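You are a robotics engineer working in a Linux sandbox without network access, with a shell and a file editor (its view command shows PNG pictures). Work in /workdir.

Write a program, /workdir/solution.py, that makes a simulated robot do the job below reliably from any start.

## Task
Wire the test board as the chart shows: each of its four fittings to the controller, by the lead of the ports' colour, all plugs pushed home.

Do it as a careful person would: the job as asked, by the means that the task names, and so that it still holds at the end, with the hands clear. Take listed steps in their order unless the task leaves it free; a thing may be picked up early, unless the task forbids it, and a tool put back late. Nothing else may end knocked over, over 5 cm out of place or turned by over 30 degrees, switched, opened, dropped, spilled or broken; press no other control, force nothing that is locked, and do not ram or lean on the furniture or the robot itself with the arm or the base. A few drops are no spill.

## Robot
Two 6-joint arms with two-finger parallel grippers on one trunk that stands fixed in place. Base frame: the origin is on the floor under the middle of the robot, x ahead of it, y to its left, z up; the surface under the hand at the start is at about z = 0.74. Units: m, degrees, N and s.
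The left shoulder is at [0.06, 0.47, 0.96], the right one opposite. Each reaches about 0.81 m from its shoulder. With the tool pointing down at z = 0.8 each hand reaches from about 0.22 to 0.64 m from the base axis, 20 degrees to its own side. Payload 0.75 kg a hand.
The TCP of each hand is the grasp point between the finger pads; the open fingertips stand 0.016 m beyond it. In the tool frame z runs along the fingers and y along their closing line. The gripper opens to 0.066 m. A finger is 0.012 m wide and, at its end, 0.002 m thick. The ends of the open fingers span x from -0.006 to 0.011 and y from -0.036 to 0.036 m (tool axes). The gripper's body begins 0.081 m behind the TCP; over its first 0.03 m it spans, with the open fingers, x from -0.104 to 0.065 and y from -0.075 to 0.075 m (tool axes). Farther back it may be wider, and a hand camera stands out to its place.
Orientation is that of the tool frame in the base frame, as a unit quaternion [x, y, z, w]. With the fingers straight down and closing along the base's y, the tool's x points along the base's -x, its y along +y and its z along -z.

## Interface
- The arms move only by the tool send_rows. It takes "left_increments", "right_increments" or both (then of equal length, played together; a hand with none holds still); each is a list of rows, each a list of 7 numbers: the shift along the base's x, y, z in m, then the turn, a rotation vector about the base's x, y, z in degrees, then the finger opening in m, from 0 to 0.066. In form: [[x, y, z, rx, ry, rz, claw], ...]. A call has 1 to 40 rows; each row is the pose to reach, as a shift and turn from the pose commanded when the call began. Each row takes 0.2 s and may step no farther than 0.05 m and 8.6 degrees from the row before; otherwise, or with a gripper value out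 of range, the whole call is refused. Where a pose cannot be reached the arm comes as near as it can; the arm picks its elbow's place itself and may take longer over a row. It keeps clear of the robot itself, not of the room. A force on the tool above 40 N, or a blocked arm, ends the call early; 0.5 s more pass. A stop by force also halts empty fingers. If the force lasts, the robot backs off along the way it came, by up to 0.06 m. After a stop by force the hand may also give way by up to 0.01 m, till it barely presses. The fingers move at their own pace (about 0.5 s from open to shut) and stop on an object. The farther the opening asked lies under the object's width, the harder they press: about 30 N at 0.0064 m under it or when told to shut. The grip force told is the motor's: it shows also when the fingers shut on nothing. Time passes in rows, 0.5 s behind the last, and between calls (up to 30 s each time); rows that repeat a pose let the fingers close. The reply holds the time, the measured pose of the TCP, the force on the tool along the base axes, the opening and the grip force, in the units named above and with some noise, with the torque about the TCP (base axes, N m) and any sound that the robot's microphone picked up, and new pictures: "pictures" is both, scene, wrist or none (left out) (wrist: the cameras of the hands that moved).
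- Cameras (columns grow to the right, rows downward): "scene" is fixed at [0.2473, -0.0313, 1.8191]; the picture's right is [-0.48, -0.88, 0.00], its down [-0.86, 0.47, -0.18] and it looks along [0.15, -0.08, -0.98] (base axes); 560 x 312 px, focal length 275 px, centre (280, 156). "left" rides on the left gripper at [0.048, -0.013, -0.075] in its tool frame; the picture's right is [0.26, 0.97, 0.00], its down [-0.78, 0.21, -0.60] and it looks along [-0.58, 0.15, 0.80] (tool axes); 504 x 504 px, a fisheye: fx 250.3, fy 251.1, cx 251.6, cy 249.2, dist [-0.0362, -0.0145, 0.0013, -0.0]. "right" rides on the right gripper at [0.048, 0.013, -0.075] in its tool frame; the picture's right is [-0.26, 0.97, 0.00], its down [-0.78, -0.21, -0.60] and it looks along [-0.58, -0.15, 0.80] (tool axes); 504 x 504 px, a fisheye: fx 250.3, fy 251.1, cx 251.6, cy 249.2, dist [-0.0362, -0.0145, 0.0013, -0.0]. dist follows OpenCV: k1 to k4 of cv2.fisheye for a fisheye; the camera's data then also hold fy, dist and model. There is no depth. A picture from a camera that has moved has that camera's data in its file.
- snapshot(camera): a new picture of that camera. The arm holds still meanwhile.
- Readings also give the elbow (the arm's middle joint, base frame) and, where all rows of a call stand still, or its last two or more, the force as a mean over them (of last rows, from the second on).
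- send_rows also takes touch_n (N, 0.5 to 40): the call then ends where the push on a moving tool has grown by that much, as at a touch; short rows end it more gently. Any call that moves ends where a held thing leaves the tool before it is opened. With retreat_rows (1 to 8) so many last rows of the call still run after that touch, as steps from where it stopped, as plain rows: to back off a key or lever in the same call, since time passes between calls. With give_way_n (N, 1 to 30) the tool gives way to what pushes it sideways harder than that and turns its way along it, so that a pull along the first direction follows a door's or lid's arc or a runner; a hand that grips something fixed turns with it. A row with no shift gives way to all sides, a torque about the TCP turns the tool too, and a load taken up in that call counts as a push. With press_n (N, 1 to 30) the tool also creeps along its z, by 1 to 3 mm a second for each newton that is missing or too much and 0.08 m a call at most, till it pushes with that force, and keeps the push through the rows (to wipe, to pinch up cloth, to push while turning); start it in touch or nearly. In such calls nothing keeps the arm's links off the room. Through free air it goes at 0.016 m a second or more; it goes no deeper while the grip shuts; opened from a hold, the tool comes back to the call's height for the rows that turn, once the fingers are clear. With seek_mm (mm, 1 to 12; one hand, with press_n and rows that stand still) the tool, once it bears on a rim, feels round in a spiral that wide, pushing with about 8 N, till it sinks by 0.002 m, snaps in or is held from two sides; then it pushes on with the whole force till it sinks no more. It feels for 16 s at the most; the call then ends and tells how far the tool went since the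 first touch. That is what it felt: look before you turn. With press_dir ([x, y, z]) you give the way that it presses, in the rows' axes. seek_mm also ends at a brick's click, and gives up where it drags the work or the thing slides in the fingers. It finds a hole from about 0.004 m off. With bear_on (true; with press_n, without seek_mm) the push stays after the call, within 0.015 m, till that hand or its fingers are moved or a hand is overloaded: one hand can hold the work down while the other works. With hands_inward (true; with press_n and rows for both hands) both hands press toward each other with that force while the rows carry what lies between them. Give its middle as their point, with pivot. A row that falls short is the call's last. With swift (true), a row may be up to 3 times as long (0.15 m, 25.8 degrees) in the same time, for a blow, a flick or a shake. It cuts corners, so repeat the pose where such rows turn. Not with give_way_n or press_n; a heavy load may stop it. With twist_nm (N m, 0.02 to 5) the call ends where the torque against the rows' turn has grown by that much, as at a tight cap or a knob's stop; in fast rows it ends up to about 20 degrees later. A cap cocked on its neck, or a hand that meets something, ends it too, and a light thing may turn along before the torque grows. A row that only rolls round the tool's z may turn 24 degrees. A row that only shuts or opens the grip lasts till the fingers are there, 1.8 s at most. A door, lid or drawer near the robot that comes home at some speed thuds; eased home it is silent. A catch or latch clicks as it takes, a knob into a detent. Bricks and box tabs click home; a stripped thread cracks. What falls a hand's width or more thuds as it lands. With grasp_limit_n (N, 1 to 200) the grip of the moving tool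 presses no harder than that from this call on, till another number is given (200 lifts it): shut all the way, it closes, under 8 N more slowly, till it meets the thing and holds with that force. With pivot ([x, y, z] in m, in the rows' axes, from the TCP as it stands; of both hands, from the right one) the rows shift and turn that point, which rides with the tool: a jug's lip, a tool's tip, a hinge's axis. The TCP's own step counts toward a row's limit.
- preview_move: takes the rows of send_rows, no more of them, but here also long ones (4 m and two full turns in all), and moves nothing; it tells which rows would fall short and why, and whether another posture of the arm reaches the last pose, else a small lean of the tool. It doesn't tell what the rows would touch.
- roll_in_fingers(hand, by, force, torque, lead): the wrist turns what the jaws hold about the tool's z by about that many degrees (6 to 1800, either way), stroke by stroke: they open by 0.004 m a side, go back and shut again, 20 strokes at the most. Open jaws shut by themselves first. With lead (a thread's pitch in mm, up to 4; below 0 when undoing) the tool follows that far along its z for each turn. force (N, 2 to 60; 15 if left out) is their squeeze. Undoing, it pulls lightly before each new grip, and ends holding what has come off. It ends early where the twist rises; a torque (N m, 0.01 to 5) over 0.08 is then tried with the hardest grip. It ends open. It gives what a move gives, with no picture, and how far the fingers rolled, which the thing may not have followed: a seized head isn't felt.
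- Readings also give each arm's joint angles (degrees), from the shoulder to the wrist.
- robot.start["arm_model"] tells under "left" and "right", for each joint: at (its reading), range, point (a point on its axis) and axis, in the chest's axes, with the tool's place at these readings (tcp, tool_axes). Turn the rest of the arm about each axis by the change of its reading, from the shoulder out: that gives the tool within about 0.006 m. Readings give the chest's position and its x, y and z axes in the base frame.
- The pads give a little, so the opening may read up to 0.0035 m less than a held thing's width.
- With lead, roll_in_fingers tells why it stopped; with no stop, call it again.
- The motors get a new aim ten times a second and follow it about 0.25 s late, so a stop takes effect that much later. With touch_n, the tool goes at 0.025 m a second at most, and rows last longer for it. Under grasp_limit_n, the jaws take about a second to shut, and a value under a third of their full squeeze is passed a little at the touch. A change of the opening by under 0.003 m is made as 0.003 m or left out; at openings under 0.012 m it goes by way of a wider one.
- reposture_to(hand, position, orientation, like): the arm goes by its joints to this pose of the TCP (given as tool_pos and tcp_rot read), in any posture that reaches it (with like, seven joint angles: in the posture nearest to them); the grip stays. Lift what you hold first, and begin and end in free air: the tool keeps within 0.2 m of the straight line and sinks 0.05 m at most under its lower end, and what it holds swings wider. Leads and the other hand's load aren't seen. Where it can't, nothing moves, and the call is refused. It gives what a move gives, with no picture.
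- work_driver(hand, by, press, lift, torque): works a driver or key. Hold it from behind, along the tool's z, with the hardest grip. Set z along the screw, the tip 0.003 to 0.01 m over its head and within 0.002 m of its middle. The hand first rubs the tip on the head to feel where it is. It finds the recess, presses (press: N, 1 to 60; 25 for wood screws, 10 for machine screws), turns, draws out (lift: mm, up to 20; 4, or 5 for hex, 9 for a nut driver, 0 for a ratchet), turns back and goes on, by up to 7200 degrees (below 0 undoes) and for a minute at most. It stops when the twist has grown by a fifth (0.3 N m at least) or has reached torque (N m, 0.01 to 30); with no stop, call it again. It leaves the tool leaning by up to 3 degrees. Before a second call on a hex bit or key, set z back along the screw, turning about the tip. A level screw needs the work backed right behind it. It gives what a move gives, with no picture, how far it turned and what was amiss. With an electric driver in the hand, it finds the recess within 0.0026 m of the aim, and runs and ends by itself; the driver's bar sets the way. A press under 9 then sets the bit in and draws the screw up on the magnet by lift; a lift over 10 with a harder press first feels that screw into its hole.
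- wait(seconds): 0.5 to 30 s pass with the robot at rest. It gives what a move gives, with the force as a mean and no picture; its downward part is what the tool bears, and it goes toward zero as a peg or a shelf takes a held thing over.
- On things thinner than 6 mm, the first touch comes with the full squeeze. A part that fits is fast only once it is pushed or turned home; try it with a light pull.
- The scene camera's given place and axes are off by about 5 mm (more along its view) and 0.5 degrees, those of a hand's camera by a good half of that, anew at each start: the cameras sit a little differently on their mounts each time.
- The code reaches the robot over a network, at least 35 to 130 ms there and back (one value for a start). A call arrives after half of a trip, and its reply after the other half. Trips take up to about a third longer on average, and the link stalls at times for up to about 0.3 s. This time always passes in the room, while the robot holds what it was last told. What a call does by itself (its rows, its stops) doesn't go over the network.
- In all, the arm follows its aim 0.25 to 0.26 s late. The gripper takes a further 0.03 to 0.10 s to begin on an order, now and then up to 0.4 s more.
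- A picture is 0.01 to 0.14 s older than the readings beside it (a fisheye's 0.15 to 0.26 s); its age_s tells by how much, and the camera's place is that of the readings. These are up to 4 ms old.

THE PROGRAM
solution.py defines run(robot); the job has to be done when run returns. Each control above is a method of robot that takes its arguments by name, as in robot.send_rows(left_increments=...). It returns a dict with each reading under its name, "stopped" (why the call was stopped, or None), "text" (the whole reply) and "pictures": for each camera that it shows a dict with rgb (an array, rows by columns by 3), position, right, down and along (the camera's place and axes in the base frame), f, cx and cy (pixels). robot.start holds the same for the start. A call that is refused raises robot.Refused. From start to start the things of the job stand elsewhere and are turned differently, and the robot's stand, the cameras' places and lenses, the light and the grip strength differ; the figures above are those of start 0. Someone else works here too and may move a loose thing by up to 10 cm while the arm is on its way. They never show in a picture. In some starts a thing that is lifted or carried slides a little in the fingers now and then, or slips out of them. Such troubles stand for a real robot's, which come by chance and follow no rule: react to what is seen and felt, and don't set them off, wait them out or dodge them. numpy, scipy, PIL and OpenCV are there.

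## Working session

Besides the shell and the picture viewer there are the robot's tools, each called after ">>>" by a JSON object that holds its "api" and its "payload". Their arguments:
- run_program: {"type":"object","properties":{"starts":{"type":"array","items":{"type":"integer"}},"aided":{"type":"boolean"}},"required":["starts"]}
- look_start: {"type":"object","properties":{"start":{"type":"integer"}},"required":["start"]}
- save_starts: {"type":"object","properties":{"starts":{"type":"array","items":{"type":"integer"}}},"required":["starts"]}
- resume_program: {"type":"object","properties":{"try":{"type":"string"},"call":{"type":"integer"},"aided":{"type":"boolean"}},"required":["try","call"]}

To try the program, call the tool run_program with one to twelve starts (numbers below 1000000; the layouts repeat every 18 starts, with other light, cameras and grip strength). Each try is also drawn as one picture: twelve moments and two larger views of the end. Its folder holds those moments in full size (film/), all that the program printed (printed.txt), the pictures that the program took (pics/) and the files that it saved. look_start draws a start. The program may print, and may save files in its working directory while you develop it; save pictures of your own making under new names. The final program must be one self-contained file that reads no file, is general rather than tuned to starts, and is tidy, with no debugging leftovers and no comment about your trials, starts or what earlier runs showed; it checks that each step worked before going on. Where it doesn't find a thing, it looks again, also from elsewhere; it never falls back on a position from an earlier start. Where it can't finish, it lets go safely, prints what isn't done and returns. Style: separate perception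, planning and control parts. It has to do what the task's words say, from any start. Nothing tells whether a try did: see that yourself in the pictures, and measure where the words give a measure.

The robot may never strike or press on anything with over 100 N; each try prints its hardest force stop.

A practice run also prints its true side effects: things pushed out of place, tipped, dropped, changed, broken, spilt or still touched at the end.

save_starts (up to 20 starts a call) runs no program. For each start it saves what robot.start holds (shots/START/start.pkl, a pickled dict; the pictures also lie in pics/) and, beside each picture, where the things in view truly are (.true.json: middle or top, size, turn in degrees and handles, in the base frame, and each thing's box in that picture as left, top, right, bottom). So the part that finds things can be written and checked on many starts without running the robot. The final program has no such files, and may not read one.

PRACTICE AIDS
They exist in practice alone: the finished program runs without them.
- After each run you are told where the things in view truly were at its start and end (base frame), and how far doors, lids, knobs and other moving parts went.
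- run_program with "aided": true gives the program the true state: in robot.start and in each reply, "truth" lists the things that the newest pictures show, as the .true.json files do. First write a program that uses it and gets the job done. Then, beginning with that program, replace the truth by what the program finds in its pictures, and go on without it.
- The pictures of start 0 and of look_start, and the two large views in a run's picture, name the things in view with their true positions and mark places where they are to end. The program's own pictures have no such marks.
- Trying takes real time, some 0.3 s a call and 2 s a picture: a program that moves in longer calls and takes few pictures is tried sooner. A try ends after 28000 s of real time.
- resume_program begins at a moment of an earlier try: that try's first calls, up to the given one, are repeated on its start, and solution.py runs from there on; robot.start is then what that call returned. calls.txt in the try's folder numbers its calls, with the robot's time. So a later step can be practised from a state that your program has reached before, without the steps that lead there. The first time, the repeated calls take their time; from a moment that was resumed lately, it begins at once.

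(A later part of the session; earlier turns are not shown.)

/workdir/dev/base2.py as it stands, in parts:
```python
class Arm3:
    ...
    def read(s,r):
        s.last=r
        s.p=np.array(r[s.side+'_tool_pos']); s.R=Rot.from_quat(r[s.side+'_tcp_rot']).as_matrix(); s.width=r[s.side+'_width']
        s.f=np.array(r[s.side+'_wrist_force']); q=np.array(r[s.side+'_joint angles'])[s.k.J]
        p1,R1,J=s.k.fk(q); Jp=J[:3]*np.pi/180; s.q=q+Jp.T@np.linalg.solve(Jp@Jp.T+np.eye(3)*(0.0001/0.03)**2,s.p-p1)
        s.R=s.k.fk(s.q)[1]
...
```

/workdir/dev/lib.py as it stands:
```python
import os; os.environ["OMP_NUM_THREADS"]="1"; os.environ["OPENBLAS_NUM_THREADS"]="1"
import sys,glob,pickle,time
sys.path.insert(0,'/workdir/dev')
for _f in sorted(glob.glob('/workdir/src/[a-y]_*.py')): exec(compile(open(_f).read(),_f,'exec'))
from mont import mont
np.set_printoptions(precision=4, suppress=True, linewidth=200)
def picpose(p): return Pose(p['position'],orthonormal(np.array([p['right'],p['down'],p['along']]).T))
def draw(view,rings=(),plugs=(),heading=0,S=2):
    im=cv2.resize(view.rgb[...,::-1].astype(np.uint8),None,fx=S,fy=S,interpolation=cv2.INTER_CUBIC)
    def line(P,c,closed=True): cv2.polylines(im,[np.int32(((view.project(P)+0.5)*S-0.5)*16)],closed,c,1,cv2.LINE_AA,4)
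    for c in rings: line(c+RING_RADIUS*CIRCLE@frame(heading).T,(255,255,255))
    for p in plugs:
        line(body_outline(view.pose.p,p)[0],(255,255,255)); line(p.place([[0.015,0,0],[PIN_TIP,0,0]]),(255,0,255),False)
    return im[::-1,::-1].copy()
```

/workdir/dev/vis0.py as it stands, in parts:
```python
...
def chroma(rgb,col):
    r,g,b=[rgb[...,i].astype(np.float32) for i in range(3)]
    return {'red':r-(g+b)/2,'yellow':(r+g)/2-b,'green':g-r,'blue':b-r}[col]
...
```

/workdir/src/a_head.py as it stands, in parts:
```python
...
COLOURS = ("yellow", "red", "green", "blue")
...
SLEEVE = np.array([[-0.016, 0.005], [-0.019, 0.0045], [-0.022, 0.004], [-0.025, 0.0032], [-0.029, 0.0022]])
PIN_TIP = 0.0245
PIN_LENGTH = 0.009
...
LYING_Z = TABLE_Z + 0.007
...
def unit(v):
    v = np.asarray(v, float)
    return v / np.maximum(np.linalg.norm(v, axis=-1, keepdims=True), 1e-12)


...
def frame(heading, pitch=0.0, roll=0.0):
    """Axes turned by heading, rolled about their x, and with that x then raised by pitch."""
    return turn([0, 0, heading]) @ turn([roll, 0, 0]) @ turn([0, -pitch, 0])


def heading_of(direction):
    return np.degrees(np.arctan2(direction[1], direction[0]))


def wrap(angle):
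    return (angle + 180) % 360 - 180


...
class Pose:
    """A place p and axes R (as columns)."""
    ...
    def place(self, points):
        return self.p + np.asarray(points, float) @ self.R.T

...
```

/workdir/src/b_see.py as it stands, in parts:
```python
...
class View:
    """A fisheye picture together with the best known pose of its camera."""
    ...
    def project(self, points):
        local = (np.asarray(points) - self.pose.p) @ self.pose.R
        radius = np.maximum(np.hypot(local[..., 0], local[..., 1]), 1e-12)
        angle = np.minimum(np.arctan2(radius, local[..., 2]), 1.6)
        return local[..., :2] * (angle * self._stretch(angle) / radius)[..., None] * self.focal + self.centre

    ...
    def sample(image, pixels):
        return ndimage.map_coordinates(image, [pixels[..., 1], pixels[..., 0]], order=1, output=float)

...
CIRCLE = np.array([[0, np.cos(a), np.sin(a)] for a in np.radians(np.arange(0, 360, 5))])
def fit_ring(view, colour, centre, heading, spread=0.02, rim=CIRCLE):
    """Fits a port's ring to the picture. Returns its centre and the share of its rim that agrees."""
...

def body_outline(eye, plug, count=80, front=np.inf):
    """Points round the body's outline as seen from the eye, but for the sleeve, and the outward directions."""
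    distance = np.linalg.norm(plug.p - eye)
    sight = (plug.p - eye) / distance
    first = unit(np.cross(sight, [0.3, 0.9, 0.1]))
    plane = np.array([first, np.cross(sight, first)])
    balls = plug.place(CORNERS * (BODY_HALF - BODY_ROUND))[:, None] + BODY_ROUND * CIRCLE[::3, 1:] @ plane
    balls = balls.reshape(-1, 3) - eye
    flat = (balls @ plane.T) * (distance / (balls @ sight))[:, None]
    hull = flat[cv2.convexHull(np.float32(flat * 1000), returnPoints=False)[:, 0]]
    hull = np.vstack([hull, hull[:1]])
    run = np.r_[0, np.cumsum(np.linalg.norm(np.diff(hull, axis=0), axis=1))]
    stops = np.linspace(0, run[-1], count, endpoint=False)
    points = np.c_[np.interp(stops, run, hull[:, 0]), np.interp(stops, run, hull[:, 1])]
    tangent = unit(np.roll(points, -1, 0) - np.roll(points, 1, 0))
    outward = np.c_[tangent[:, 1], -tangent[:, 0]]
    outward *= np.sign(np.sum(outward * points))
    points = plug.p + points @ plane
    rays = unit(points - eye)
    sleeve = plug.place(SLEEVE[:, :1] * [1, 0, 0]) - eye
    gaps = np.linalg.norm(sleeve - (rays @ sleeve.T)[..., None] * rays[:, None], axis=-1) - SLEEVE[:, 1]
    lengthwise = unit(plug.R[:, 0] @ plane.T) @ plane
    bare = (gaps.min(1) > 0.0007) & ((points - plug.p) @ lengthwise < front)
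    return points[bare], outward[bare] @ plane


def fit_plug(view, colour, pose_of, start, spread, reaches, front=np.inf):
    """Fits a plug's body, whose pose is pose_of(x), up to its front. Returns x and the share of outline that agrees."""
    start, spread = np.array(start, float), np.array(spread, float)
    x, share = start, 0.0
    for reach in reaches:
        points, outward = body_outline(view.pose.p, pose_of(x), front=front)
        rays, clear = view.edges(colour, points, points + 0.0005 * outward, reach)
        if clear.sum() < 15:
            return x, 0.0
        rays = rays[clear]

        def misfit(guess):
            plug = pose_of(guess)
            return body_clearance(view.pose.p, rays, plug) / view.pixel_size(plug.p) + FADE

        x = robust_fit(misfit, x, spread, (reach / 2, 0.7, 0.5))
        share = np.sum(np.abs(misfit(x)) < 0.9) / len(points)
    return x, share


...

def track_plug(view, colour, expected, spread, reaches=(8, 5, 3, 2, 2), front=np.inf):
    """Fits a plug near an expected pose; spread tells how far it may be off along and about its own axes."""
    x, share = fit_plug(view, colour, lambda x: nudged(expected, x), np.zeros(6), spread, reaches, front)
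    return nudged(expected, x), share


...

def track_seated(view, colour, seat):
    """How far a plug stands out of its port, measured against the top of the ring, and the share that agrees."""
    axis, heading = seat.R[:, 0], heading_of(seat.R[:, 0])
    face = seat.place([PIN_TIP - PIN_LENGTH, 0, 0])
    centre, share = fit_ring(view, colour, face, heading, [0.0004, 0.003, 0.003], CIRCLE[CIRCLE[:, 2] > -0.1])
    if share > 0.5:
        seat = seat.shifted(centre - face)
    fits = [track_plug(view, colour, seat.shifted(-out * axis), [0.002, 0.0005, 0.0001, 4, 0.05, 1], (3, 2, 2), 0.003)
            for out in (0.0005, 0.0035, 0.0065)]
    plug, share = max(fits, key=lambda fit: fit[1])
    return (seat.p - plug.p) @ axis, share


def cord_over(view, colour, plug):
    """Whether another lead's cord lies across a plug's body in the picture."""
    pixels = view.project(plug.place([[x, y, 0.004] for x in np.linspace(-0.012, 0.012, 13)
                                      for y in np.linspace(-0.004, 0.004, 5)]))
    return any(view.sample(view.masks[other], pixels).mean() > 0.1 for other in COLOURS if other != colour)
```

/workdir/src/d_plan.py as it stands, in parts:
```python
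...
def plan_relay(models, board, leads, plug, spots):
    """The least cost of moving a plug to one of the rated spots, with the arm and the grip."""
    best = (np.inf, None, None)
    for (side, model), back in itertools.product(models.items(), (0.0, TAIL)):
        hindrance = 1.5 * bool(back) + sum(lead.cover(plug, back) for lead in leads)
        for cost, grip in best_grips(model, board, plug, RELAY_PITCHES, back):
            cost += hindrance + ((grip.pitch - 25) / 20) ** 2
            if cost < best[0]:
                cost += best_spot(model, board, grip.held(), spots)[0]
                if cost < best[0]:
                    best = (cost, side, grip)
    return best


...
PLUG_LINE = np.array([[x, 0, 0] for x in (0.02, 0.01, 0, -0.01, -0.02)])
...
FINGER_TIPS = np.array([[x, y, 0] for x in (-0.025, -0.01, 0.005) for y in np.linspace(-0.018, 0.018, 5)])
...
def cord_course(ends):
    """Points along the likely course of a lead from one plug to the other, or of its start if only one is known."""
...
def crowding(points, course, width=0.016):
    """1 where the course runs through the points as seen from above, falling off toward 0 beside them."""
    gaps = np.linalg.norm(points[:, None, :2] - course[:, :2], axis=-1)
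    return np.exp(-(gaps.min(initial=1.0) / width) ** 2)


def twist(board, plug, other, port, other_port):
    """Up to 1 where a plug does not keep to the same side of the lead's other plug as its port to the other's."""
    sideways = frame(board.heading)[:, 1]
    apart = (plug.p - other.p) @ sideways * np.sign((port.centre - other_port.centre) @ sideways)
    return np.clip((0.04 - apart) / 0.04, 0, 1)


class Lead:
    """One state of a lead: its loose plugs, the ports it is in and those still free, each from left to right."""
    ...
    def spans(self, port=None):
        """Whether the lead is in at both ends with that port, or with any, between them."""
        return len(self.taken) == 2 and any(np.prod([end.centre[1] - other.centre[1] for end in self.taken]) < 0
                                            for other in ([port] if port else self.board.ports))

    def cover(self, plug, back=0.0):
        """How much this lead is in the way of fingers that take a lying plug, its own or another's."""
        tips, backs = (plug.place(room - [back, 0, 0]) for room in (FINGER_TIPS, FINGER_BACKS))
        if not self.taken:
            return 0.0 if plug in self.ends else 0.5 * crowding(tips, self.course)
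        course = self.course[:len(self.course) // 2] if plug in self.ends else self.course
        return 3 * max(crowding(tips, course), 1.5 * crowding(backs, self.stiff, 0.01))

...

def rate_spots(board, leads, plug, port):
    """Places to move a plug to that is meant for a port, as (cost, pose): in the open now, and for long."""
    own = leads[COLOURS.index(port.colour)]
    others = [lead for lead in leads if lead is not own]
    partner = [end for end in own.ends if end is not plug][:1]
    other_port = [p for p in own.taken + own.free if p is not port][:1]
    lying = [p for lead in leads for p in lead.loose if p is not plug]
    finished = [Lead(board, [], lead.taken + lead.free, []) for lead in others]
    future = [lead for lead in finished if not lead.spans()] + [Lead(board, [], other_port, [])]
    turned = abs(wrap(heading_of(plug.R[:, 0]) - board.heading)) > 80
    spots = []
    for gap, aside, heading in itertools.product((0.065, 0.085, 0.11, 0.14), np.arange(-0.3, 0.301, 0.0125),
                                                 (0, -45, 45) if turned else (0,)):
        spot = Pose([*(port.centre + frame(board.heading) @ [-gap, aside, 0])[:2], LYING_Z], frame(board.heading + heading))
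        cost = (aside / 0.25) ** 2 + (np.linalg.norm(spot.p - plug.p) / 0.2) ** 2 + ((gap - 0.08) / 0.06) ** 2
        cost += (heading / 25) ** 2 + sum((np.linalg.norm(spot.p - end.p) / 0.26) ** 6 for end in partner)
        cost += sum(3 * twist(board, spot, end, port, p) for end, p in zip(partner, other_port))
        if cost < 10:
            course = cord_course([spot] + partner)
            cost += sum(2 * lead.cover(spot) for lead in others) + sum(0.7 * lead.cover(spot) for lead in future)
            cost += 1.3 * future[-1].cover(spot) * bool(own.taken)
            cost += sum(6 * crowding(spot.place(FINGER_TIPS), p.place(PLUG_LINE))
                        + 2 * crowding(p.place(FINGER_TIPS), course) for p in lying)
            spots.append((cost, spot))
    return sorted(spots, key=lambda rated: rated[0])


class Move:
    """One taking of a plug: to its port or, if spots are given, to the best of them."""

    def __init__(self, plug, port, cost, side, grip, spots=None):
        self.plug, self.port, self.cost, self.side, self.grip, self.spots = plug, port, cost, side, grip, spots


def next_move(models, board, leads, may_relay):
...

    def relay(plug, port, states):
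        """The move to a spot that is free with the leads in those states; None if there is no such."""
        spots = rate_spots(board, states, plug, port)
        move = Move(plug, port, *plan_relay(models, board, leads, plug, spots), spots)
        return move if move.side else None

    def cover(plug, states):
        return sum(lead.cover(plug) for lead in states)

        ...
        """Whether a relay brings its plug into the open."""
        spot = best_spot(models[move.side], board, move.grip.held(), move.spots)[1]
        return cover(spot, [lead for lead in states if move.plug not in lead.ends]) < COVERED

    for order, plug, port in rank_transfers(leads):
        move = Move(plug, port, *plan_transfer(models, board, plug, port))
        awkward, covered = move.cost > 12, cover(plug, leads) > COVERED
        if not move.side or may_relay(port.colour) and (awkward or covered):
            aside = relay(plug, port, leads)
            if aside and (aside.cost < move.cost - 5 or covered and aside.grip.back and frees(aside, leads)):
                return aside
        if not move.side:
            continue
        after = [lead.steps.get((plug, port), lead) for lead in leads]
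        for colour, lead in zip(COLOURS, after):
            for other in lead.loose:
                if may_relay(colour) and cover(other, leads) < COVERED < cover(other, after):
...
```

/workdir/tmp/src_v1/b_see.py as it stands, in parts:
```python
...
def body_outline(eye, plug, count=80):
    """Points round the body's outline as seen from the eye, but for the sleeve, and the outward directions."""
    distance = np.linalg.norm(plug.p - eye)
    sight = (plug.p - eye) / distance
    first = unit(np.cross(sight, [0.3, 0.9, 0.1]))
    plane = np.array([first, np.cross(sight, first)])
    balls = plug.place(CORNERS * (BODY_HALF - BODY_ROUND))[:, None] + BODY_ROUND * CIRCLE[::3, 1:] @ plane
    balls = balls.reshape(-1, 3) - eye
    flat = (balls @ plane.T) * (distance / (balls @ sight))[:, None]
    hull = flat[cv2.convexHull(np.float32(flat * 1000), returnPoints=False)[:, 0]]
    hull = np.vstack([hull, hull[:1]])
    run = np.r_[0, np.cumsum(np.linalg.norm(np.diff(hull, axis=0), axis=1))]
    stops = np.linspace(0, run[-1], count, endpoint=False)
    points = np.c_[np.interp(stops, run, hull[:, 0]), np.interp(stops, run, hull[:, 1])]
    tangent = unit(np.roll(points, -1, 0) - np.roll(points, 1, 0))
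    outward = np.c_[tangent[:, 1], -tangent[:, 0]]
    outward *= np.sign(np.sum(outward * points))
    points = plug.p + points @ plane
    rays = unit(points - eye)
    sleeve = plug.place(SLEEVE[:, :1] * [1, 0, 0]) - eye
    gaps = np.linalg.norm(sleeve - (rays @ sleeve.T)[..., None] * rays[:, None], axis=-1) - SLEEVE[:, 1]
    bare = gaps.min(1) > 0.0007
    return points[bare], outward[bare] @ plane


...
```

View /workdir/tmp/a.png

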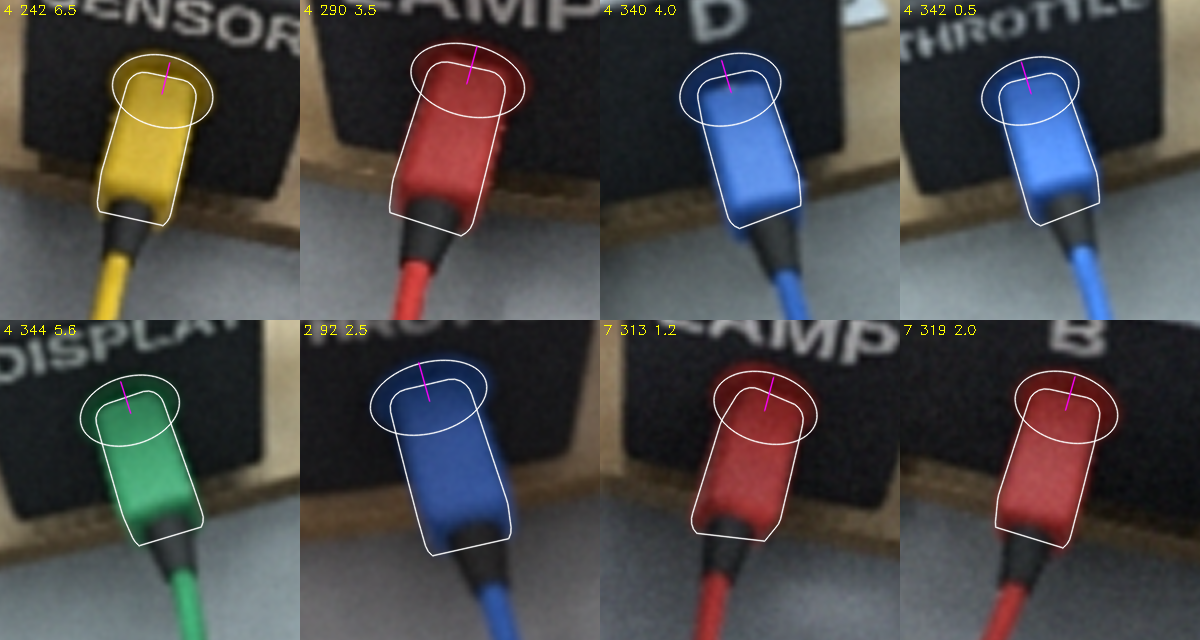

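```bash
cd /workdir; python3 - <<'E'
s=open('src/b_see.py').read()
a=s.index('def track_seated'); b=s.index('def cord_over')
s=s[:a]+'''def plug_standout(view, colour, seat):
    """How far a plug stands out of its port, from the ring's top to where its sleeve begins. None: no plug is seen."""
    face = seat.place([PIN_TIP - PIN_LENGTH, 0, 0])
    heading = heading_of(seat.R[:, 0])
    centre, share = fit_ring(view, colour, face, heading, [0.0004, 0.003, 0.003], CIRCLE[CIRCLE[:, 2] > -0.1])
    seat = Pose(seat.p + (centre - face) * (share > 0.5), frame(heading))
    body = view.project(seat.place([[x, y, 0.007] for x in np.linspace(-0.012, 0, 7) for y in (-0.003, 0, 0.003)]))
    if view.sample(view.masks[colour], body).mean() < 0.5:
        return None
    out = np.arange(-0.005, 0.011, 0.0001)
    strip = seat.place([[[SLEEVE[0, 0] - d, y, SLEEVE[0, 1]] for y in (-0.001, 0, 0.001)] for d in out])
    profile = view.sample(view.chroma[colour], view.project(strip)).mean(1)
    return out[np.argmin(ndimage.gaussian_filter1d(profile, 5, order=1))]


'''+s[b:]
s=s.replace('''def fit_plug(view, colour, pose_of, start, spread, reaches, front=np.inf):
    """Fits a plug's body, whose pose is pose_of(x), up to its front. Returns x and the share of outline that agrees."""
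''','''def fit_plug(view, colour, pose_of, start, spread, reaches):
    """Fits the body of a plug whose pose is pose_of(x). Returns x and the share of the outline that agrees."""
''').replace(", front=front)",")").replace("count=80, front=np.inf","count=80").replace('''    lengthwise = unit(plug.R[:, 0] @ plane.T) @ plane
    bare = (gaps.min(1) > 0.0007) & ((points - plug.p) @ lengthwise < front)
''','''    bare = gaps.min(1) > 0.0007
''').replace("spread, reaches=(8, 5, 3, 2, 2), front=np.inf):","spread):").replace("spread, reaches, front)","spread, (8, 5, 3, 2, 2))")
open('src/b_see.py','w').write(s)
s=open('src/d_plan.py').read()
s=s.replace("hindrance = 1.5 * bool(back)","hindrance = 2.5 * bool(back)").replace("+ 2 * crowding(p.place(FINGER_TIPS), course)","+ 4 * crowding(p.place(FINGER_TIPS), course)")
open('src/d_plan.py','w').write(s)
E
cat > dev/w4.py <<'E'
from w2 import *
for d in sorted(glob.glob('runs/'+sys.argv[1]+'*')):
    LOG,C=pickle.load(open(d+'/log.pkl','rb')); out=[]
    for e in LOG:
        if e['tag']=='check' and e['n']<346:
            v=View(e['pic'],Pose(*e['cam'])); o=plug_standout(v,e['a'][0],Pose(*e['prior']))
            out.append('%d%s:%.1f'%(e['n'],e['a'][0][0],o*1000 if o is not None else np.nan))
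    print(d[-7:],' '.join(out))
E
python3 dev/w4.py 016; python3 dev/w1.py
```

```text
_start0 135b:-0.9 174b:-0.6 209r:-0.3 242y:0.3 274y:0.1 308r:-0.5 344g:0.3
_start2 55b:-1.5 92b:-1.0 126g:-0.4 159r:-0.9 193y:-0.9 225y:-1.3 259r:-0.2
_start4 55b:-1.1 87b:-1.5 122g:-1.5 157r:-0.9 191y:0.0 225y:0.1 242y:0.6 244y:0.0 246r:-1.2 249g:-3.1 251b:-0.9 253b:-1.4 290r:-1.7 326g:-1.1 329r:-1.7 331y:0.5 333y:-0.1 335r:-1.2 338g:-2.9 340b:3.1 342b:-1.6 344g:-1.3
_start7 54y:-0.1 89b:-0.9 122g:-0.4 156r:0.1 202y:-1.0 241r:0.5 274b:0.9 310g:-1.0 313r:0.1 315y:0.2 317y:-1.1 319r:1.1 321g:-0.4 325r:0.2 327y:0.3 329y:-1.1 331r:0.9 333g:-0.7 337r:0.2 339y:0.2 341y:-1.3 343r:1.2 345g:-0.8
0 r3 y2(1.0) y1 g4 [g 128,-121>85,-137 c0.7] b5(1.3) b6 r0 g7 3.8s
1 [r 73,72>85,125 c7.3] y2 y1 r3 g7 b5 b6 r0 g4 3.4s
2 [b 34,-267>85,-152 c9.7] g7 b5 b6 g4 r3 [r 96,126>85,237 c2.3] y2(3.0) y1 r0 6.5s
4 [g 76,18>109,-24 c7.1] g7 b5 r3 y2 y1 b6 r0 g4 4.6s
5 r0 y2 y1 r3 g4 b5 [g 54,-147>85,-124 c3.5] b6 g7 3.9s
7 [r 88,93>85,150 c7.7] r3 y2 y1 g4 b5 b6 r0(0.8) g7 5.8s
9 y1 y2 [r 75,5>85,125 c1.7] r3 b5 g7 b6 r0 g4(0.8) 3.8s
15 [r 89,78>85,125 c9.0] y2 y1 [g 141,0>85,-24 c4.8] r3 g4 [g 136,-80>85,-137 c1.2] b5(3.0) b6 r0 g7 9.5s
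17 g4 [g 66,-120>85,-137 c1.1] b5 r0 y2 y1 b6 g7 r3 4.8s
```

```bash
cd /workdir; python3 - <<'E'
s=open('src/d_plan.py').read()
a=s.index('def rate_spots'); b=s.index('class Move')
s=s[:a]+'''def rate_spots(board, leads, plug, port, coming=None):
    """Places to move a plug to that is meant for a port, as (cost, pose).

    Good ones lie in the open with the leads as they are, as they are about to be (coming), and as they will end.
    """
    index = COLOURS.index(port.colour)
    own = (coming or leads)[index]
    others = {lead for states in (leads, coming or leads) for i, lead in enumerate(states) if i != index}
    partner = [end for end in own.ends if end is not plug][:1]
    other_port = [p for p in own.taken + own.free if p is not port][:1]
    finished = [Lead(board, [], lead.taken + lead.free, []) for i, lead in enumerate(leads) if i != index]
    weights = {lead: 2 for lead in others} | {lead: 0.7 for lead in finished if not lead.spans()}
    weights[Lead(board, [], other_port, [])] = 2 if own.taken else 0.7
    lying = [(p, i != index) for i, lead in enumerate(leads) for p in lead.loose if p is not plug]
    turned = abs(wrap(heading_of(plug.R[:, 0]) - board.heading)) > 80
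    spots = []
    for gap, aside, heading in itertools.product((0.065, 0.085, 0.11, 0.14), np.arange(-0.3, 0.301, 0.0125),
                                                 (0, -45, 45) if turned else (0,)):
        place = port.centre + frame(board.heading) @ [-gap, aside, 0]
        spot = Pose([*place[:2], LYING_Z], frame(board.heading + heading))
        cost = (aside / 0.25) ** 2 + (np.linalg.norm(spot.p - plug.p) / 0.2) ** 2 + ((gap - 0.08) / 0.06) ** 2
        cost += (heading / 25) ** 2 + sum((np.linalg.norm(spot.p - end.p) / 0.26) ** 6 for end in partner)
        cost += sum(3 * twist(board, spot, end, port, p) for end, p in zip(partner, other_port))
        if cost < 12:
            course = cord_course([spot] + partner)
            cost += sum(weight * lead.cover(spot) for lead, weight in weights.items())
            for other, foreign in lying:
                cost += 8 * crowding(spot.place(FINGER_TIPS), other.place(PLUG_LINE))
                cost += 4 * foreign * crowding(other.place(FINGER_TIPS), course)
            spots.append((cost, spot))
    return sorted(spots, key=lambda rated: rated[0])


'''+s[b:]
s=s.replace('''    def relay(plug, port, states):
        """The move to a spot that is free with the leads in those states; None if there is no such."""
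        spots = rate_spots(board, states, plug, port)''','''    def relay(plug, port, coming=None):
        spots = rate_spots(board, leads, plug, port, coming)''').replace("aside = relay(plug, port, leads)","aside = relay(plug, port)")
open('src/d_plan.py','w').write(s)
E
python3 dev/w1.py
```

```text
0 r3 y2(1.0) y1 g4 [g 128,-121>85,-124 c1.8] b5 b6 r0 g7 4.1s
1 [r 73,72>140,125 c6.5] y2 y1 r3 g7 b5 b6 r0(0.9) g4 5.1s
2 [b 34,-267>85,-152 c5.7] g7 b5 b6 g4 r3 [r 96,126>65,137 c2.8] y2 y1 r0 6.8s
4 [g 76,18>109,-24 c3.1] g7 b5 r3 y2 y1 b6 r0 g4 5.5s
5 r0 y2 y1 r3 g4 b5 [g 54,-147>85,-137 c3.6] b6 g7 4.4s
7 [r 88,93>85,150 c3.7] r3 y2 y1 g4 b5 b6 r0(0.8) g7 5.7s
9 y1 y2 [r 75,5>85,125 c1.7] r3 b5 g7 b6 r0 g4(0.8) 4.7s
15 [r 89,78>65,125 c8.9] y2 y1 [g 141,0>109,-24 c2.2] r3 g4 [g 136,-80>85,-274 c2.8] b5 b6 r0 g7 9.9s
17 g4 [g 66,-120>85,-137 c1.1] b5 r0 y2 y1 b6 g7 r3 5.0s
```

```bash
cd /workdir; ls; cat build.sh; wc -l src/*.py; cat src/a_head.py src/a_kin.py
```

```text
build.sh
dev
pics
runs
shots
solution.py
src
start0
tmp
cd /workdir; cat src/a_head.py src/a_kin.py src/[b-f]_*.py src/z_dev.py > solution.py; python3 -c "import ast;ast.parse(open('/workdir/solution.py').read())"
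   91 src/a_head.py
   36 src/a_kin.py
  320 src/b_see.py
  124 src/c_cal.py
  284 src/d_plan.py
  121 src/e_arm.py
  315 src/f_job.py
   35 src/z_dev.py
 1326 total
"""Wires the test board: each lead joins the two ports of its colour.

Parts: geometry, perception (ports, plugs, the arms' errors), planning, control, and the job.
"""
import functools
import itertools

import cv2
import numpy as np
from scipy import ndimage
from scipy.spatial.transform import Rotation

COLOURS = ("yellow", "red", "green", "blue")
SIDES = ("left", "right")

# Sizes of the parts, in metres. A plug's frame lies in the middle of its coloured body, x toward the pin.
TABLE_Z = 0.74
PORT_Z = TABLE_Z + 0.039
RING_RADIUS = 0.01035
BODY_HALF = np.array([0.015, 0.007, 0.0072])
BODY_ROUND = 0.0034
SLEEVE = np.array([[-0.016, 0.005], [-0.019, 0.0045], [-0.022, 0.004], [-0.025, 0.0032], [-0.029, 0.0022]])
PIN_TIP = 0.0245
PIN_LENGTH = 0.009
CORD_LENGTH = 0.39
FITTINGS_TOP = TABLE_Z + 0.125
LYING_Z = TABLE_Z + 0.007

UP = np.array([0.0, 0.0, 1.0])
TOOL_DOWN = np.diag([-1.0, 1.0, -1.0])


# ---------------------------------------------------------------- geometry

def unit(v):
    v = np.asarray(v, float)
    return v / np.maximum(np.linalg.norm(v, axis=-1, keepdims=True), 1e-12)


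def turn(vector):
    """Rotation matrix of a rotation vector in degrees."""
    v = np.radians(np.asarray(vector, float))
    angle = np.sqrt(v @ v)
    if angle < 1e-12:
        return np.eye(3)
    x, y, z = v / angle
    cross = np.array([[0, -z, y], [z, 0, -x], [-y, x, 0]])
    return np.eye(3) + np.sin(angle) * cross + (1 - np.cos(angle)) * cross @ cross


def turn_of(matrix):
    """Rotation vector, in degrees, of a rotation matrix."""
    return Rotation.from_matrix(matrix).as_rotvec(degrees=True)


def frame(heading, pitch=0.0, roll=0.0):
    """Axes turned by heading, rolled about their x, and with that x then raised by pitch."""
    return turn([0, 0, heading]) @ turn([roll, 0, 0]) @ turn([0, -pitch, 0])


def heading_of(direction):
    return np.degrees(np.arctan2(direction[1], direction[0]))


def wrap(angle):
    return (angle + 180) % 360 - 180


def orthonormal(matrix):
    u, _, vt = np.linalg.svd(np.asarray(matrix, float))
    return u @ vt


class Pose:
    """A place p and axes R (as columns)."""

    def __init__(self, p, R):
        self.p, self.R = np.array(p, float), np.array(R, float)

    def __matmul__(self, other):
        return Pose(self.p + self.R @ other.p, self.R @ other.R)

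    def inverse(self):
        return Pose(-self.p @ self.R, self.R.T)

    def place(self, points):
        return self.p + np.asarray(points, float) @ self.R.T

    def shifted(self, shift):
        return Pose(self.p + shift, self.R)


class Kinematics:
    """One arm's chain of six joints; angles in degrees."""

    def __init__(self, start, side):
        model = start["arm_model"][side]
        chest = Pose(start["chest position"], np.array(start["chest axes"]).T)
        self.used = [i for i, axis in enumerate(model["axis"]) if any(axis)]
        self.zero = np.array(model["at"])[self.used]
        self.low, self.high = np.array(model["range"])[self.used].T
        self.points = chest.place(np.array(model["point"])[self.used])
        self.axes = unit(np.array(model["axis"])[self.used] @ chest.R.T)
        self.tool = chest @ Pose(model["tcp"], orthonormal(np.array(model["tool_axes"]).T))

    def forward(self, joints):
        """The tool's pose, and how it shifts (m) and turns (rad) per radian of each joint."""
        p, R = np.zeros(3), np.eye(3)
        axes, points = np.empty((6, 3)), np.empty((6, 3))
        for i, angle in enumerate(joints - self.zero):
            axes[i], points[i] = R @ self.axes[i], p + R @ self.points[i]
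            R = R @ turn(self.axes[i] * angle)
            p = points[i] - R @ self.points[i]
        tool = Pose(p, R) @ self.tool
        return tool, np.vstack([np.cross(axes, tool.p - points).T, axes.T])

    def inverse(self, goal, joints):
        """The angles for the goal, searched from the given ones, and whether they reach it."""
        for _ in range(25):
            tool, slope = self.forward(joints)
            error = np.r_[goal.p - tool.p, np.radians(turn_of(goal.R @ tool.R.T))]
            if np.abs(error).max() < 1e-5:
                return joints, True
            step = np.linalg.solve(slope.T @ slope + 1e-6 * np.eye(6), slope.T @ error)
            joints = np.clip(joints + np.degrees(step) * min(1, 0.4 / np.abs(step).max()), self.low, self.high)
        return joints, False
```

```bash
cd /workdir; cat src/b_see.py
```

```text
# ---------------------------------------------------------------- perception: pictures

HUE = {"red": (0, 15), "yellow": (50, 12), "green": (147, 25), "blue": (218, 16)}
LEAST_SATURATION = {"red": 0.38, "yellow": 0.48, "green": 0.33, "blue": 0.42}
CHROMA = {"red": (1, -0.5, -0.5), "yellow": (0.5, 0.5, -1), "green": (-1, 1, 0), "blue": (-1, 0, 1)}


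class View:
    """A fisheye picture together with the best known pose of its camera."""

    def __init__(self, picture, pose):
        self.pose = pose
        self.rgb = picture["rgb"].astype(np.float32)
        self.focal = np.array([picture["f"], picture["fy"]])
        self.centre = np.array([picture["cx"], picture["cy"]])
        self.dist = np.array(picture["dist"])
        self.hsv = cv2.cvtColor(cv2.GaussianBlur(self.rgb, (0, 0), 0.8) / 255, cv2.COLOR_RGB2HSV)
        self.value = np.ascontiguousarray(self.hsv[..., 2])
        self.masks = {c: self._mask(c) for c in COLOURS}
        self.chroma = {c: cv2.GaussianBlur(self.rgb @ np.float32(CHROMA[c]), (0, 0), 0.6) for c in COLOURS}

    def _mask(self, colour):
        hue, saturation, value = np.moveaxis(self.hsv, -1, 0)
        middle, width = HUE[colour]
        mask = (np.abs(wrap(hue - middle)) < width) & (saturation > LEAST_SATURATION[colour])
        return (mask & (saturation * value > 0.07)).astype(np.uint8)

    def _stretch(self, angle):
        return 1 + np.polyval(np.r_[self.dist[::-1], 0], angle ** 2)

    def project(self, points):
        local = (np.asarray(points) - self.pose.p) @ self.pose.R
        radius = np.maximum(np.hypot(local[..., 0], local[..., 1]), 1e-12)
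        angle = np.minimum(np.arctan2(radius, local[..., 2]), 1.6)
        return local[..., :2] * (angle * self._stretch(angle) / radius)[..., None] * self.focal + self.centre

    def rays(self, pixels):
        flat = (np.asarray(pixels, float) - self.centre) / self.focal
        radius = np.maximum(np.linalg.norm(flat, axis=-1), 1e-12)
        angle = radius
        for _ in range(8):
            angle = radius / self._stretch(angle)
        local = np.concatenate([flat * (np.sin(angle) / radius)[..., None], np.cos(angle)[..., None]], -1)
        return local @ self.pose.R.T

    def at_height(self, pixels, z):
        """Where the pixels' rays come down to the height z."""
        rays = self.rays(pixels)
        return self.pose.p + rays * ((z - self.pose.p[2]) / np.minimum(rays[..., 2], -1e-3))[..., None]

    def pixel_size(self, points):
        return np.linalg.norm(points - self.pose.p, axis=-1) / self.focal[0]

    def shows(self, points, margin=8):
        pixels = self.project(points)
        return np.linalg.norm(pixels - self.centre, axis=-1) < self.centre.min() - margin

    @staticmethod
    def sample(image, pixels):
        return ndimage.map_coordinates(image, [pixels[..., 1], pixels[..., 0]], order=1, output=float)

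    def edges(self, colour, inner, outer, reach):
        """Finds where the colour ends near an outline, given as points on it and just outside it.

        Returns the rays through the edge points, and which of them are clear edges.
        """
        pixels = self.project(inner)
        normals = unit(self.project(outer) - pixels)
        steps = np.arange(-reach - 3, reach + 3.01, 0.5)
        profile = self.sample(self.chroma[colour], pixels[:, None] + steps[:, None] * normals[:, None])
        fall = profile[:, 4:-8] - profile[:, 8:-4]
        best = np.argmax(fall * (1 - 0.3 * (steps[6:-6] / reach) ** 2), axis=1)
        window = np.take_along_axis(profile, best[:, None] + np.arange(13), axis=1)
        high, low = window[:, :3].mean(1), window[:, -3:].mean(1)
        share = np.clip((window - low[:, None]) / np.maximum(high - low, 1e-3)[:, None], -0.1, 1.1)
        offset = steps[best] + 0.25 * (share[:, 1:] + share[:, :-1]).sum(1)
        found = pixels + offset[:, None] * normals
        coloured = self.sample(self.masks[colour], found - 2 * normals) > 0.4
        return self.rays(found), coloured & (high > 10) & (low < 0.5 * high)


def jacobian(function, x, steps):
    """The function's value, and its change for a whole step in each variable."""
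    value = function(x)
    return value, np.array([function(x + 1e-4 * step) - value for step in np.diag(steps)]).T * 1e4


def robust_fit(misfit, start, spread, scales=(3, 1.5, 0.7, 0.5)):
    """Least squares that keeps near the start and, by ever finer scales, ignores outliers among the misfits."""
    spread = np.broadcast_to(spread, len(start))
    x = np.zeros(len(start))
    for scale in scales:
        error, slope = jacobian(misfit, start + x * spread, spread)
        step = np.zeros_like(x)
        for _ in range(3):
            weighted = slope.T / (scale ** 2 + (error + slope @ step) ** 2)
            step = -np.linalg.solve(weighted @ slope + np.eye(len(x)), weighted @ error + x)
        x += step
    return start + x * spread


# ---------------------------------------------------------------- perception: ports

BLOOM = 0.3  # pixels by which a colour spreads onto black
CIRCLE = np.array([[0, np.cos(a), np.sin(a)] for a in np.radians(np.arange(0, 360, 5))])


def fit_ring(view, colour, centre, heading, spread=0.02, rim=CIRCLE):
    """Fits a port's ring to the picture. Returns its centre and the share of its rim that agrees."""
    axes = frame(heading)
    spokes = rim @ axes.T
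    share = 0.0
    for reach in (4, 2, 2):
        rays, clear = view.edges(colour, centre + RING_RADIUS * spokes, centre + 1.05 * RING_RADIUS * spokes, reach)
        if clear.sum() < 15:
            return centre, 0.0
        rays = rays[clear]

        def misfit(x):
            hits = view.pose.p + rays * (((x - view.pose.p) @ axes[:, 0]) / (rays @ axes[:, 0]))[:, None]
            return (np.linalg.norm(hits - x, axis=1) - RING_RADIUS) / view.pixel_size(x) - BLOOM

        centre = robust_fit(misfit, centre, spread, (reach / 2, 0.7, 0.5))
        share = np.sum(np.abs(misfit(centre)) < 0.8) / len(rim)
    return centre, share


def find_rings(view, heading):
    """All the free ports that the picture shows whole, as (colour, centre)."""
    found = []
    spokes = CIRCLE @ frame(heading).T
    for colour in COLOURS:
        count, labels, stats, _ = cv2.connectedComponentsWithStats(view.masks[colour])
        for label in range(1, count):
            if stats[label, cv2.CC_STAT_AREA] < 40:
                continue
            rays = view.rays(np.argwhere(labels == label)[:, ::-1])
            middle = unit(rays.mean(0))
            longest = np.sqrt(np.linalg.eigvalsh(np.cov(rays.T))[-1])
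            centre = view.pose.p + middle * 0.56 * RING_RADIUS / longest
            if abs(centre[2] - PORT_Z) > 0.07 or middle @ frame(heading)[:, 0] < 0.45:
                continue
            centre, share = fit_ring(view, colour, centre, heading)
            if share < 0.85:
                continue
            hole, band, face = (view.project(centre + r * spokes) for r in (0.001, 0.0075, 0.0145))
            chroma = view.chroma[colour]
            strength = np.median(view.sample(chroma, band))
            hollow = view.sample(chroma, hole).mean() < 0.7 * strength
            on_black = np.median(view.sample(view.value, face)) < 0.7 * np.median(view.sample(view.value, band))
            if hollow and on_black and np.percentile(view.sample(chroma, face), 80) < 0.35 * strength:
                found.append((colour, centre))
    return found


# ---------------------------------------------------------------- perception: plugs

FADE = 0.25  # pixels by which a plug's colour ends inside its outline
NOSE_UP = 1.4  # degrees by which shading makes a held plug look raised at its nose
CORNERS = np.array(list(itertools.product((-1.0, 1.0), repeat=3)))
BOX_EDGES = np.array([(i, j) for i in range(8) for j in range(i) if np.sum(CORNERS[i] != CORNERS[j]) == 1])
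AXIS_CROSS = np.cross(np.eye(3)[:, None], np.eye(3)).reshape(3, 9)


def body_clearance(eye, rays, plug):
    """How far each ray passes outside the plug's body, a rounded box (below zero: through it)."""
    half = BODY_HALF - BODY_ROUND
    rays, centre = rays @ plug.R, (plug.p - eye) @ plug.R
    sides = unit((rays @ AXIS_CROSS).reshape(-1, 3, 3))
    depth = (np.abs(sides @ centre) - np.abs(sides) @ half).max(1)
    corners = centre + CORNERS * half
    across = corners - (rays @ corners.T)[..., None] * rays[:, None]
    begin = across[:, BOX_EDGES[:, 0]]
    along = across[:, BOX_EDGES[:, 1]] - begin
    t = np.clip(-(begin * along).sum(-1) / np.maximum((along * along).sum(-1), 1e-14), 0, 1)
    gap = np.linalg.norm(begin + t[..., None] * along, axis=-1).min(1)
    return np.where(depth < 0, depth, gap) - BODY_ROUND


def body_outline(eye, plug, count=80):
    """Points round the body's outline as seen from the eye, but for the sleeve, and the outward directions."""
    distance = np.linalg.norm(plug.p - eye)
    sight = (plug.p - eye) / distance
    first = unit(np.cross(sight, [0.3, 0.9, 0.1]))
    plane = np.array([first, np.cross(sight, first)])
    balls = plug.place(CORNERS * (BODY_HALF - BODY_ROUND))[:, None] + BODY_ROUND * CIRCLE[::3, 1:] @ plane
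    balls = balls.reshape(-1, 3) - eye
    flat = (balls @ plane.T) * (distance / (balls @ sight))[:, None]
    hull = flat[cv2.convexHull(np.float32(flat * 1000), returnPoints=False)[:, 0]]
    hull = np.vstack([hull, hull[:1]])
    run = np.r_[0, np.cumsum(np.linalg.norm(np.diff(hull, axis=0), axis=1))]
    stops = np.linspace(0, run[-1], count, endpoint=False)
    points = np.c_[np.interp(stops, run, hull[:, 0]), np.interp(stops, run, hull[:, 1])]
    tangent = unit(np.roll(points, -1, 0) - np.roll(points, 1, 0))
    outward = np.c_[tangent[:, 1], -tangent[:, 0]]
    outward *= np.sign(np.sum(outward * points))
    points = plug.p + points @ plane
    rays = unit(points - eye)
    sleeve = plug.place(SLEEVE[:, :1] * [1, 0, 0]) - eye
    gaps = np.linalg.norm(sleeve - (rays @ sleeve.T)[..., None] * rays[:, None], axis=-1) - SLEEVE[:, 1]
    bare = gaps.min(1) > 0.0007
    return points[bare], outward[bare] @ plane


def fit_plug(view, colour, pose_of, start, spread, reaches):
    """Fits the body of a plug whose pose is pose_of(x). Returns x and the share of the outline that agrees."""
    start, spread = np.array(start, float), np.array(spread, float)
    x, share = start, 0.0
    for reach in reaches:
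        points, outward = body_outline(view.pose.p, pose_of(x))
        rays, clear = view.edges(colour, points, points + 0.0005 * outward, reach)
        if clear.sum() < 15:
            return x, 0.0
        rays = rays[clear]

        def misfit(guess):
            plug = pose_of(guess)
            return body_clearance(view.pose.p, rays, plug) / view.pixel_size(plug.p) + FADE

        x = robust_fit(misfit, x, spread, (reach / 2, 0.7, 0.5))
        share = np.sum(np.abs(misfit(x)) < 0.9) / len(points)
    return x, share


def lying_pose(x):
    return Pose(x[:3], frame(x[3]))


def outline_score(view, colour, plug):
    """How well the colour fills the body's outline and ends at it, up to 1."""
    points, outward = body_outline(view.pose.p, plug, 32)
    inside, outside = (view.sample(view.masks[colour], view.project(points + d * outward)).mean()
                       for d in (-0.002, 0.002))
    return inside - outside


def tail_score(view, colour, plug):
    """How much the picture looks like a black sleeve and then a cord behind the body, up to 2."""
    sleeve = view.project(plug.place([[-x, y, 0.001] for x in (0.0195, 0.021, 0.0225) for y in (-0.001, 0.001)]))
    beside = view.project(plug.place([[x, y, -0.007] for x in (-0.035, 0.035) for y in (-0.016, 0.016)]))
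    cord = view.project(plug.place([[[-x, y, -0.002] for y in np.arange(-0.006, 0.0061, 0.0015)]
                                    for x in (0.031, 0.035, 0.039)]))
    darkness = 1 - view.sample(view.value, sleeve).mean() / max(view.sample(view.value, beside).max(), 0.05)
    return darkness + view.sample(view.masks[colour], cord).max(1).mean()


def find_plugs(view, colour):
    """The plugs of a colour that lie on the table, as (pose, share of the outline that agrees)."""
    mask = view.masks[colour]
    thickness = cv2.distanceTransform(mask, cv2.DIST_L2, 5)
    pixels = np.argwhere(thickness > 2)[:, ::-1]
    places = view.at_height(pixels, LYING_Z)
    thick = thickness[pixels[:, 1], pixels[:, 0]] * view.pixel_size(places)
    chosen = pixels[(thick > 0.0042) & (np.linalg.norm(places - view.pose.p, axis=1) < 0.5)]
    cores = np.zeros_like(mask)
    cores[chosen[:, 1], chosen[:, 0]] = 1
    count, _, stats, middles = cv2.connectedComponentsWithStats(cores)
    found = []
    for label in range(1, count):
        place = view.at_height(middles[label], LYING_Z)
        area = stats[label, cv2.CC_STAT_AREA] * view.pixel_size(place) ** 2
        if not 1e-5 < area < 9e-4:
            continue
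        headings = np.arange(-90, 90, 12.0)
        scores = [outline_score(view, colour, Pose(place, frame(h))) for h in headings]
        if max(scores) < 0.35:
            continue
        spread = [0.01, 0.01, 0.008, 15]
        x, _ = fit_plug(view, colour, lying_pose, [*place, headings[np.argmax(scores)]], spread, (6, 4))
        ends = [lying_pose(x + [0, 0, 0, flip]) for flip in (0, 180)]
        x[3] += 180 * np.argmax([tail_score(view, colour, end) + 0.2 * end.R[0, 0] for end in ends])
        x, share = fit_plug(view, colour, lying_pose, x, spread, (3, 2))
        plug = lying_pose(x)
        if share > 0.55 and abs(x[2] - LYING_Z) < 0.045 and tail_score(view, colour, plug) > 1.0:
            if all(np.linalg.norm(plug.p - other.p) > 0.01 for other, _ in found):
                found.append((plug, share))
    return found


def nudged(plug, x):
    """The plug shifted by x[:3] and turned by x[3:], along its own axes."""
    return plug @ Pose(x[:3], turn(x[3:]))


def track_plug(view, colour, expected, spread):
    """Fits a plug near an expected pose; spread tells how far it may be off along and about its own axes."""
    x, share = fit_plug(view, colour, lambda x: nudged(expected, x), np.zeros(6), spread, (8, 5, 3, 2, 2))
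    return nudged(expected, x), share


def track_held(view, colour, expected):
    """Fits a plug between the shut fingers, where it may have slid or pivoted."""
    plug, _ = track_plug(view, colour, expected, [0.003, 0.0015, 0.003, 0.05, 8, 0.05])
    pivot = turn_of(expected.R.T @ plug.R)[1] + NOSE_UP
    if abs(pivot) > 3.5:
        expected = Pose(plug.p, expected.R @ turn([0, pivot, 0]))
    return track_plug(view, colour, expected, [0.0015, 0.0015, 0.0015, 0.05, 0.05, 0.05])


def plug_standout(view, colour, seat):
    """How far a plug stands out of its port, from the ring's top to where its sleeve begins. None: no plug is seen."""
    face = seat.place([PIN_TIP - PIN_LENGTH, 0, 0])
    heading = heading_of(seat.R[:, 0])
    centre, share = fit_ring(view, colour, face, heading, [0.0004, 0.003, 0.003], CIRCLE[CIRCLE[:, 2] > -0.1])
    seat = Pose(seat.p + (centre - face) * (share > 0.5), frame(heading))
    body = view.project(seat.place([[x, y, 0.007] for x in np.linspace(-0.012, 0, 7) for y in (-0.003, 0, 0.003)]))
    if view.sample(view.masks[colour], body).mean() < 0.5:
        return None
    out = np.arange(-0.005, 0.011, 0.0001)
    strip = seat.place([[[SLEEVE[0, 0] - d, y, SLEEVE[0, 1]] for y in (-0.001, 0, 0.001)] for d in out])
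    profile = view.sample(view.chroma[colour], view.project(strip)).mean(1)
    return out[np.argmin(ndimage.gaussian_filter1d(profile, 5, order=1))]


def cord_over(view, colour, plug):
    """Whether another lead's cord lies across a plug's body in the picture."""
    pixels = view.project(plug.place([[x, y, 0.004] for x in np.linspace(-0.012, 0.012, 13)
                                      for y in np.linspace(-0.004, 0.004, 5)]))
    return any(view.sample(view.masks[other], pixels).mean() > 0.1 for other in COLOURS if other != colour)
```

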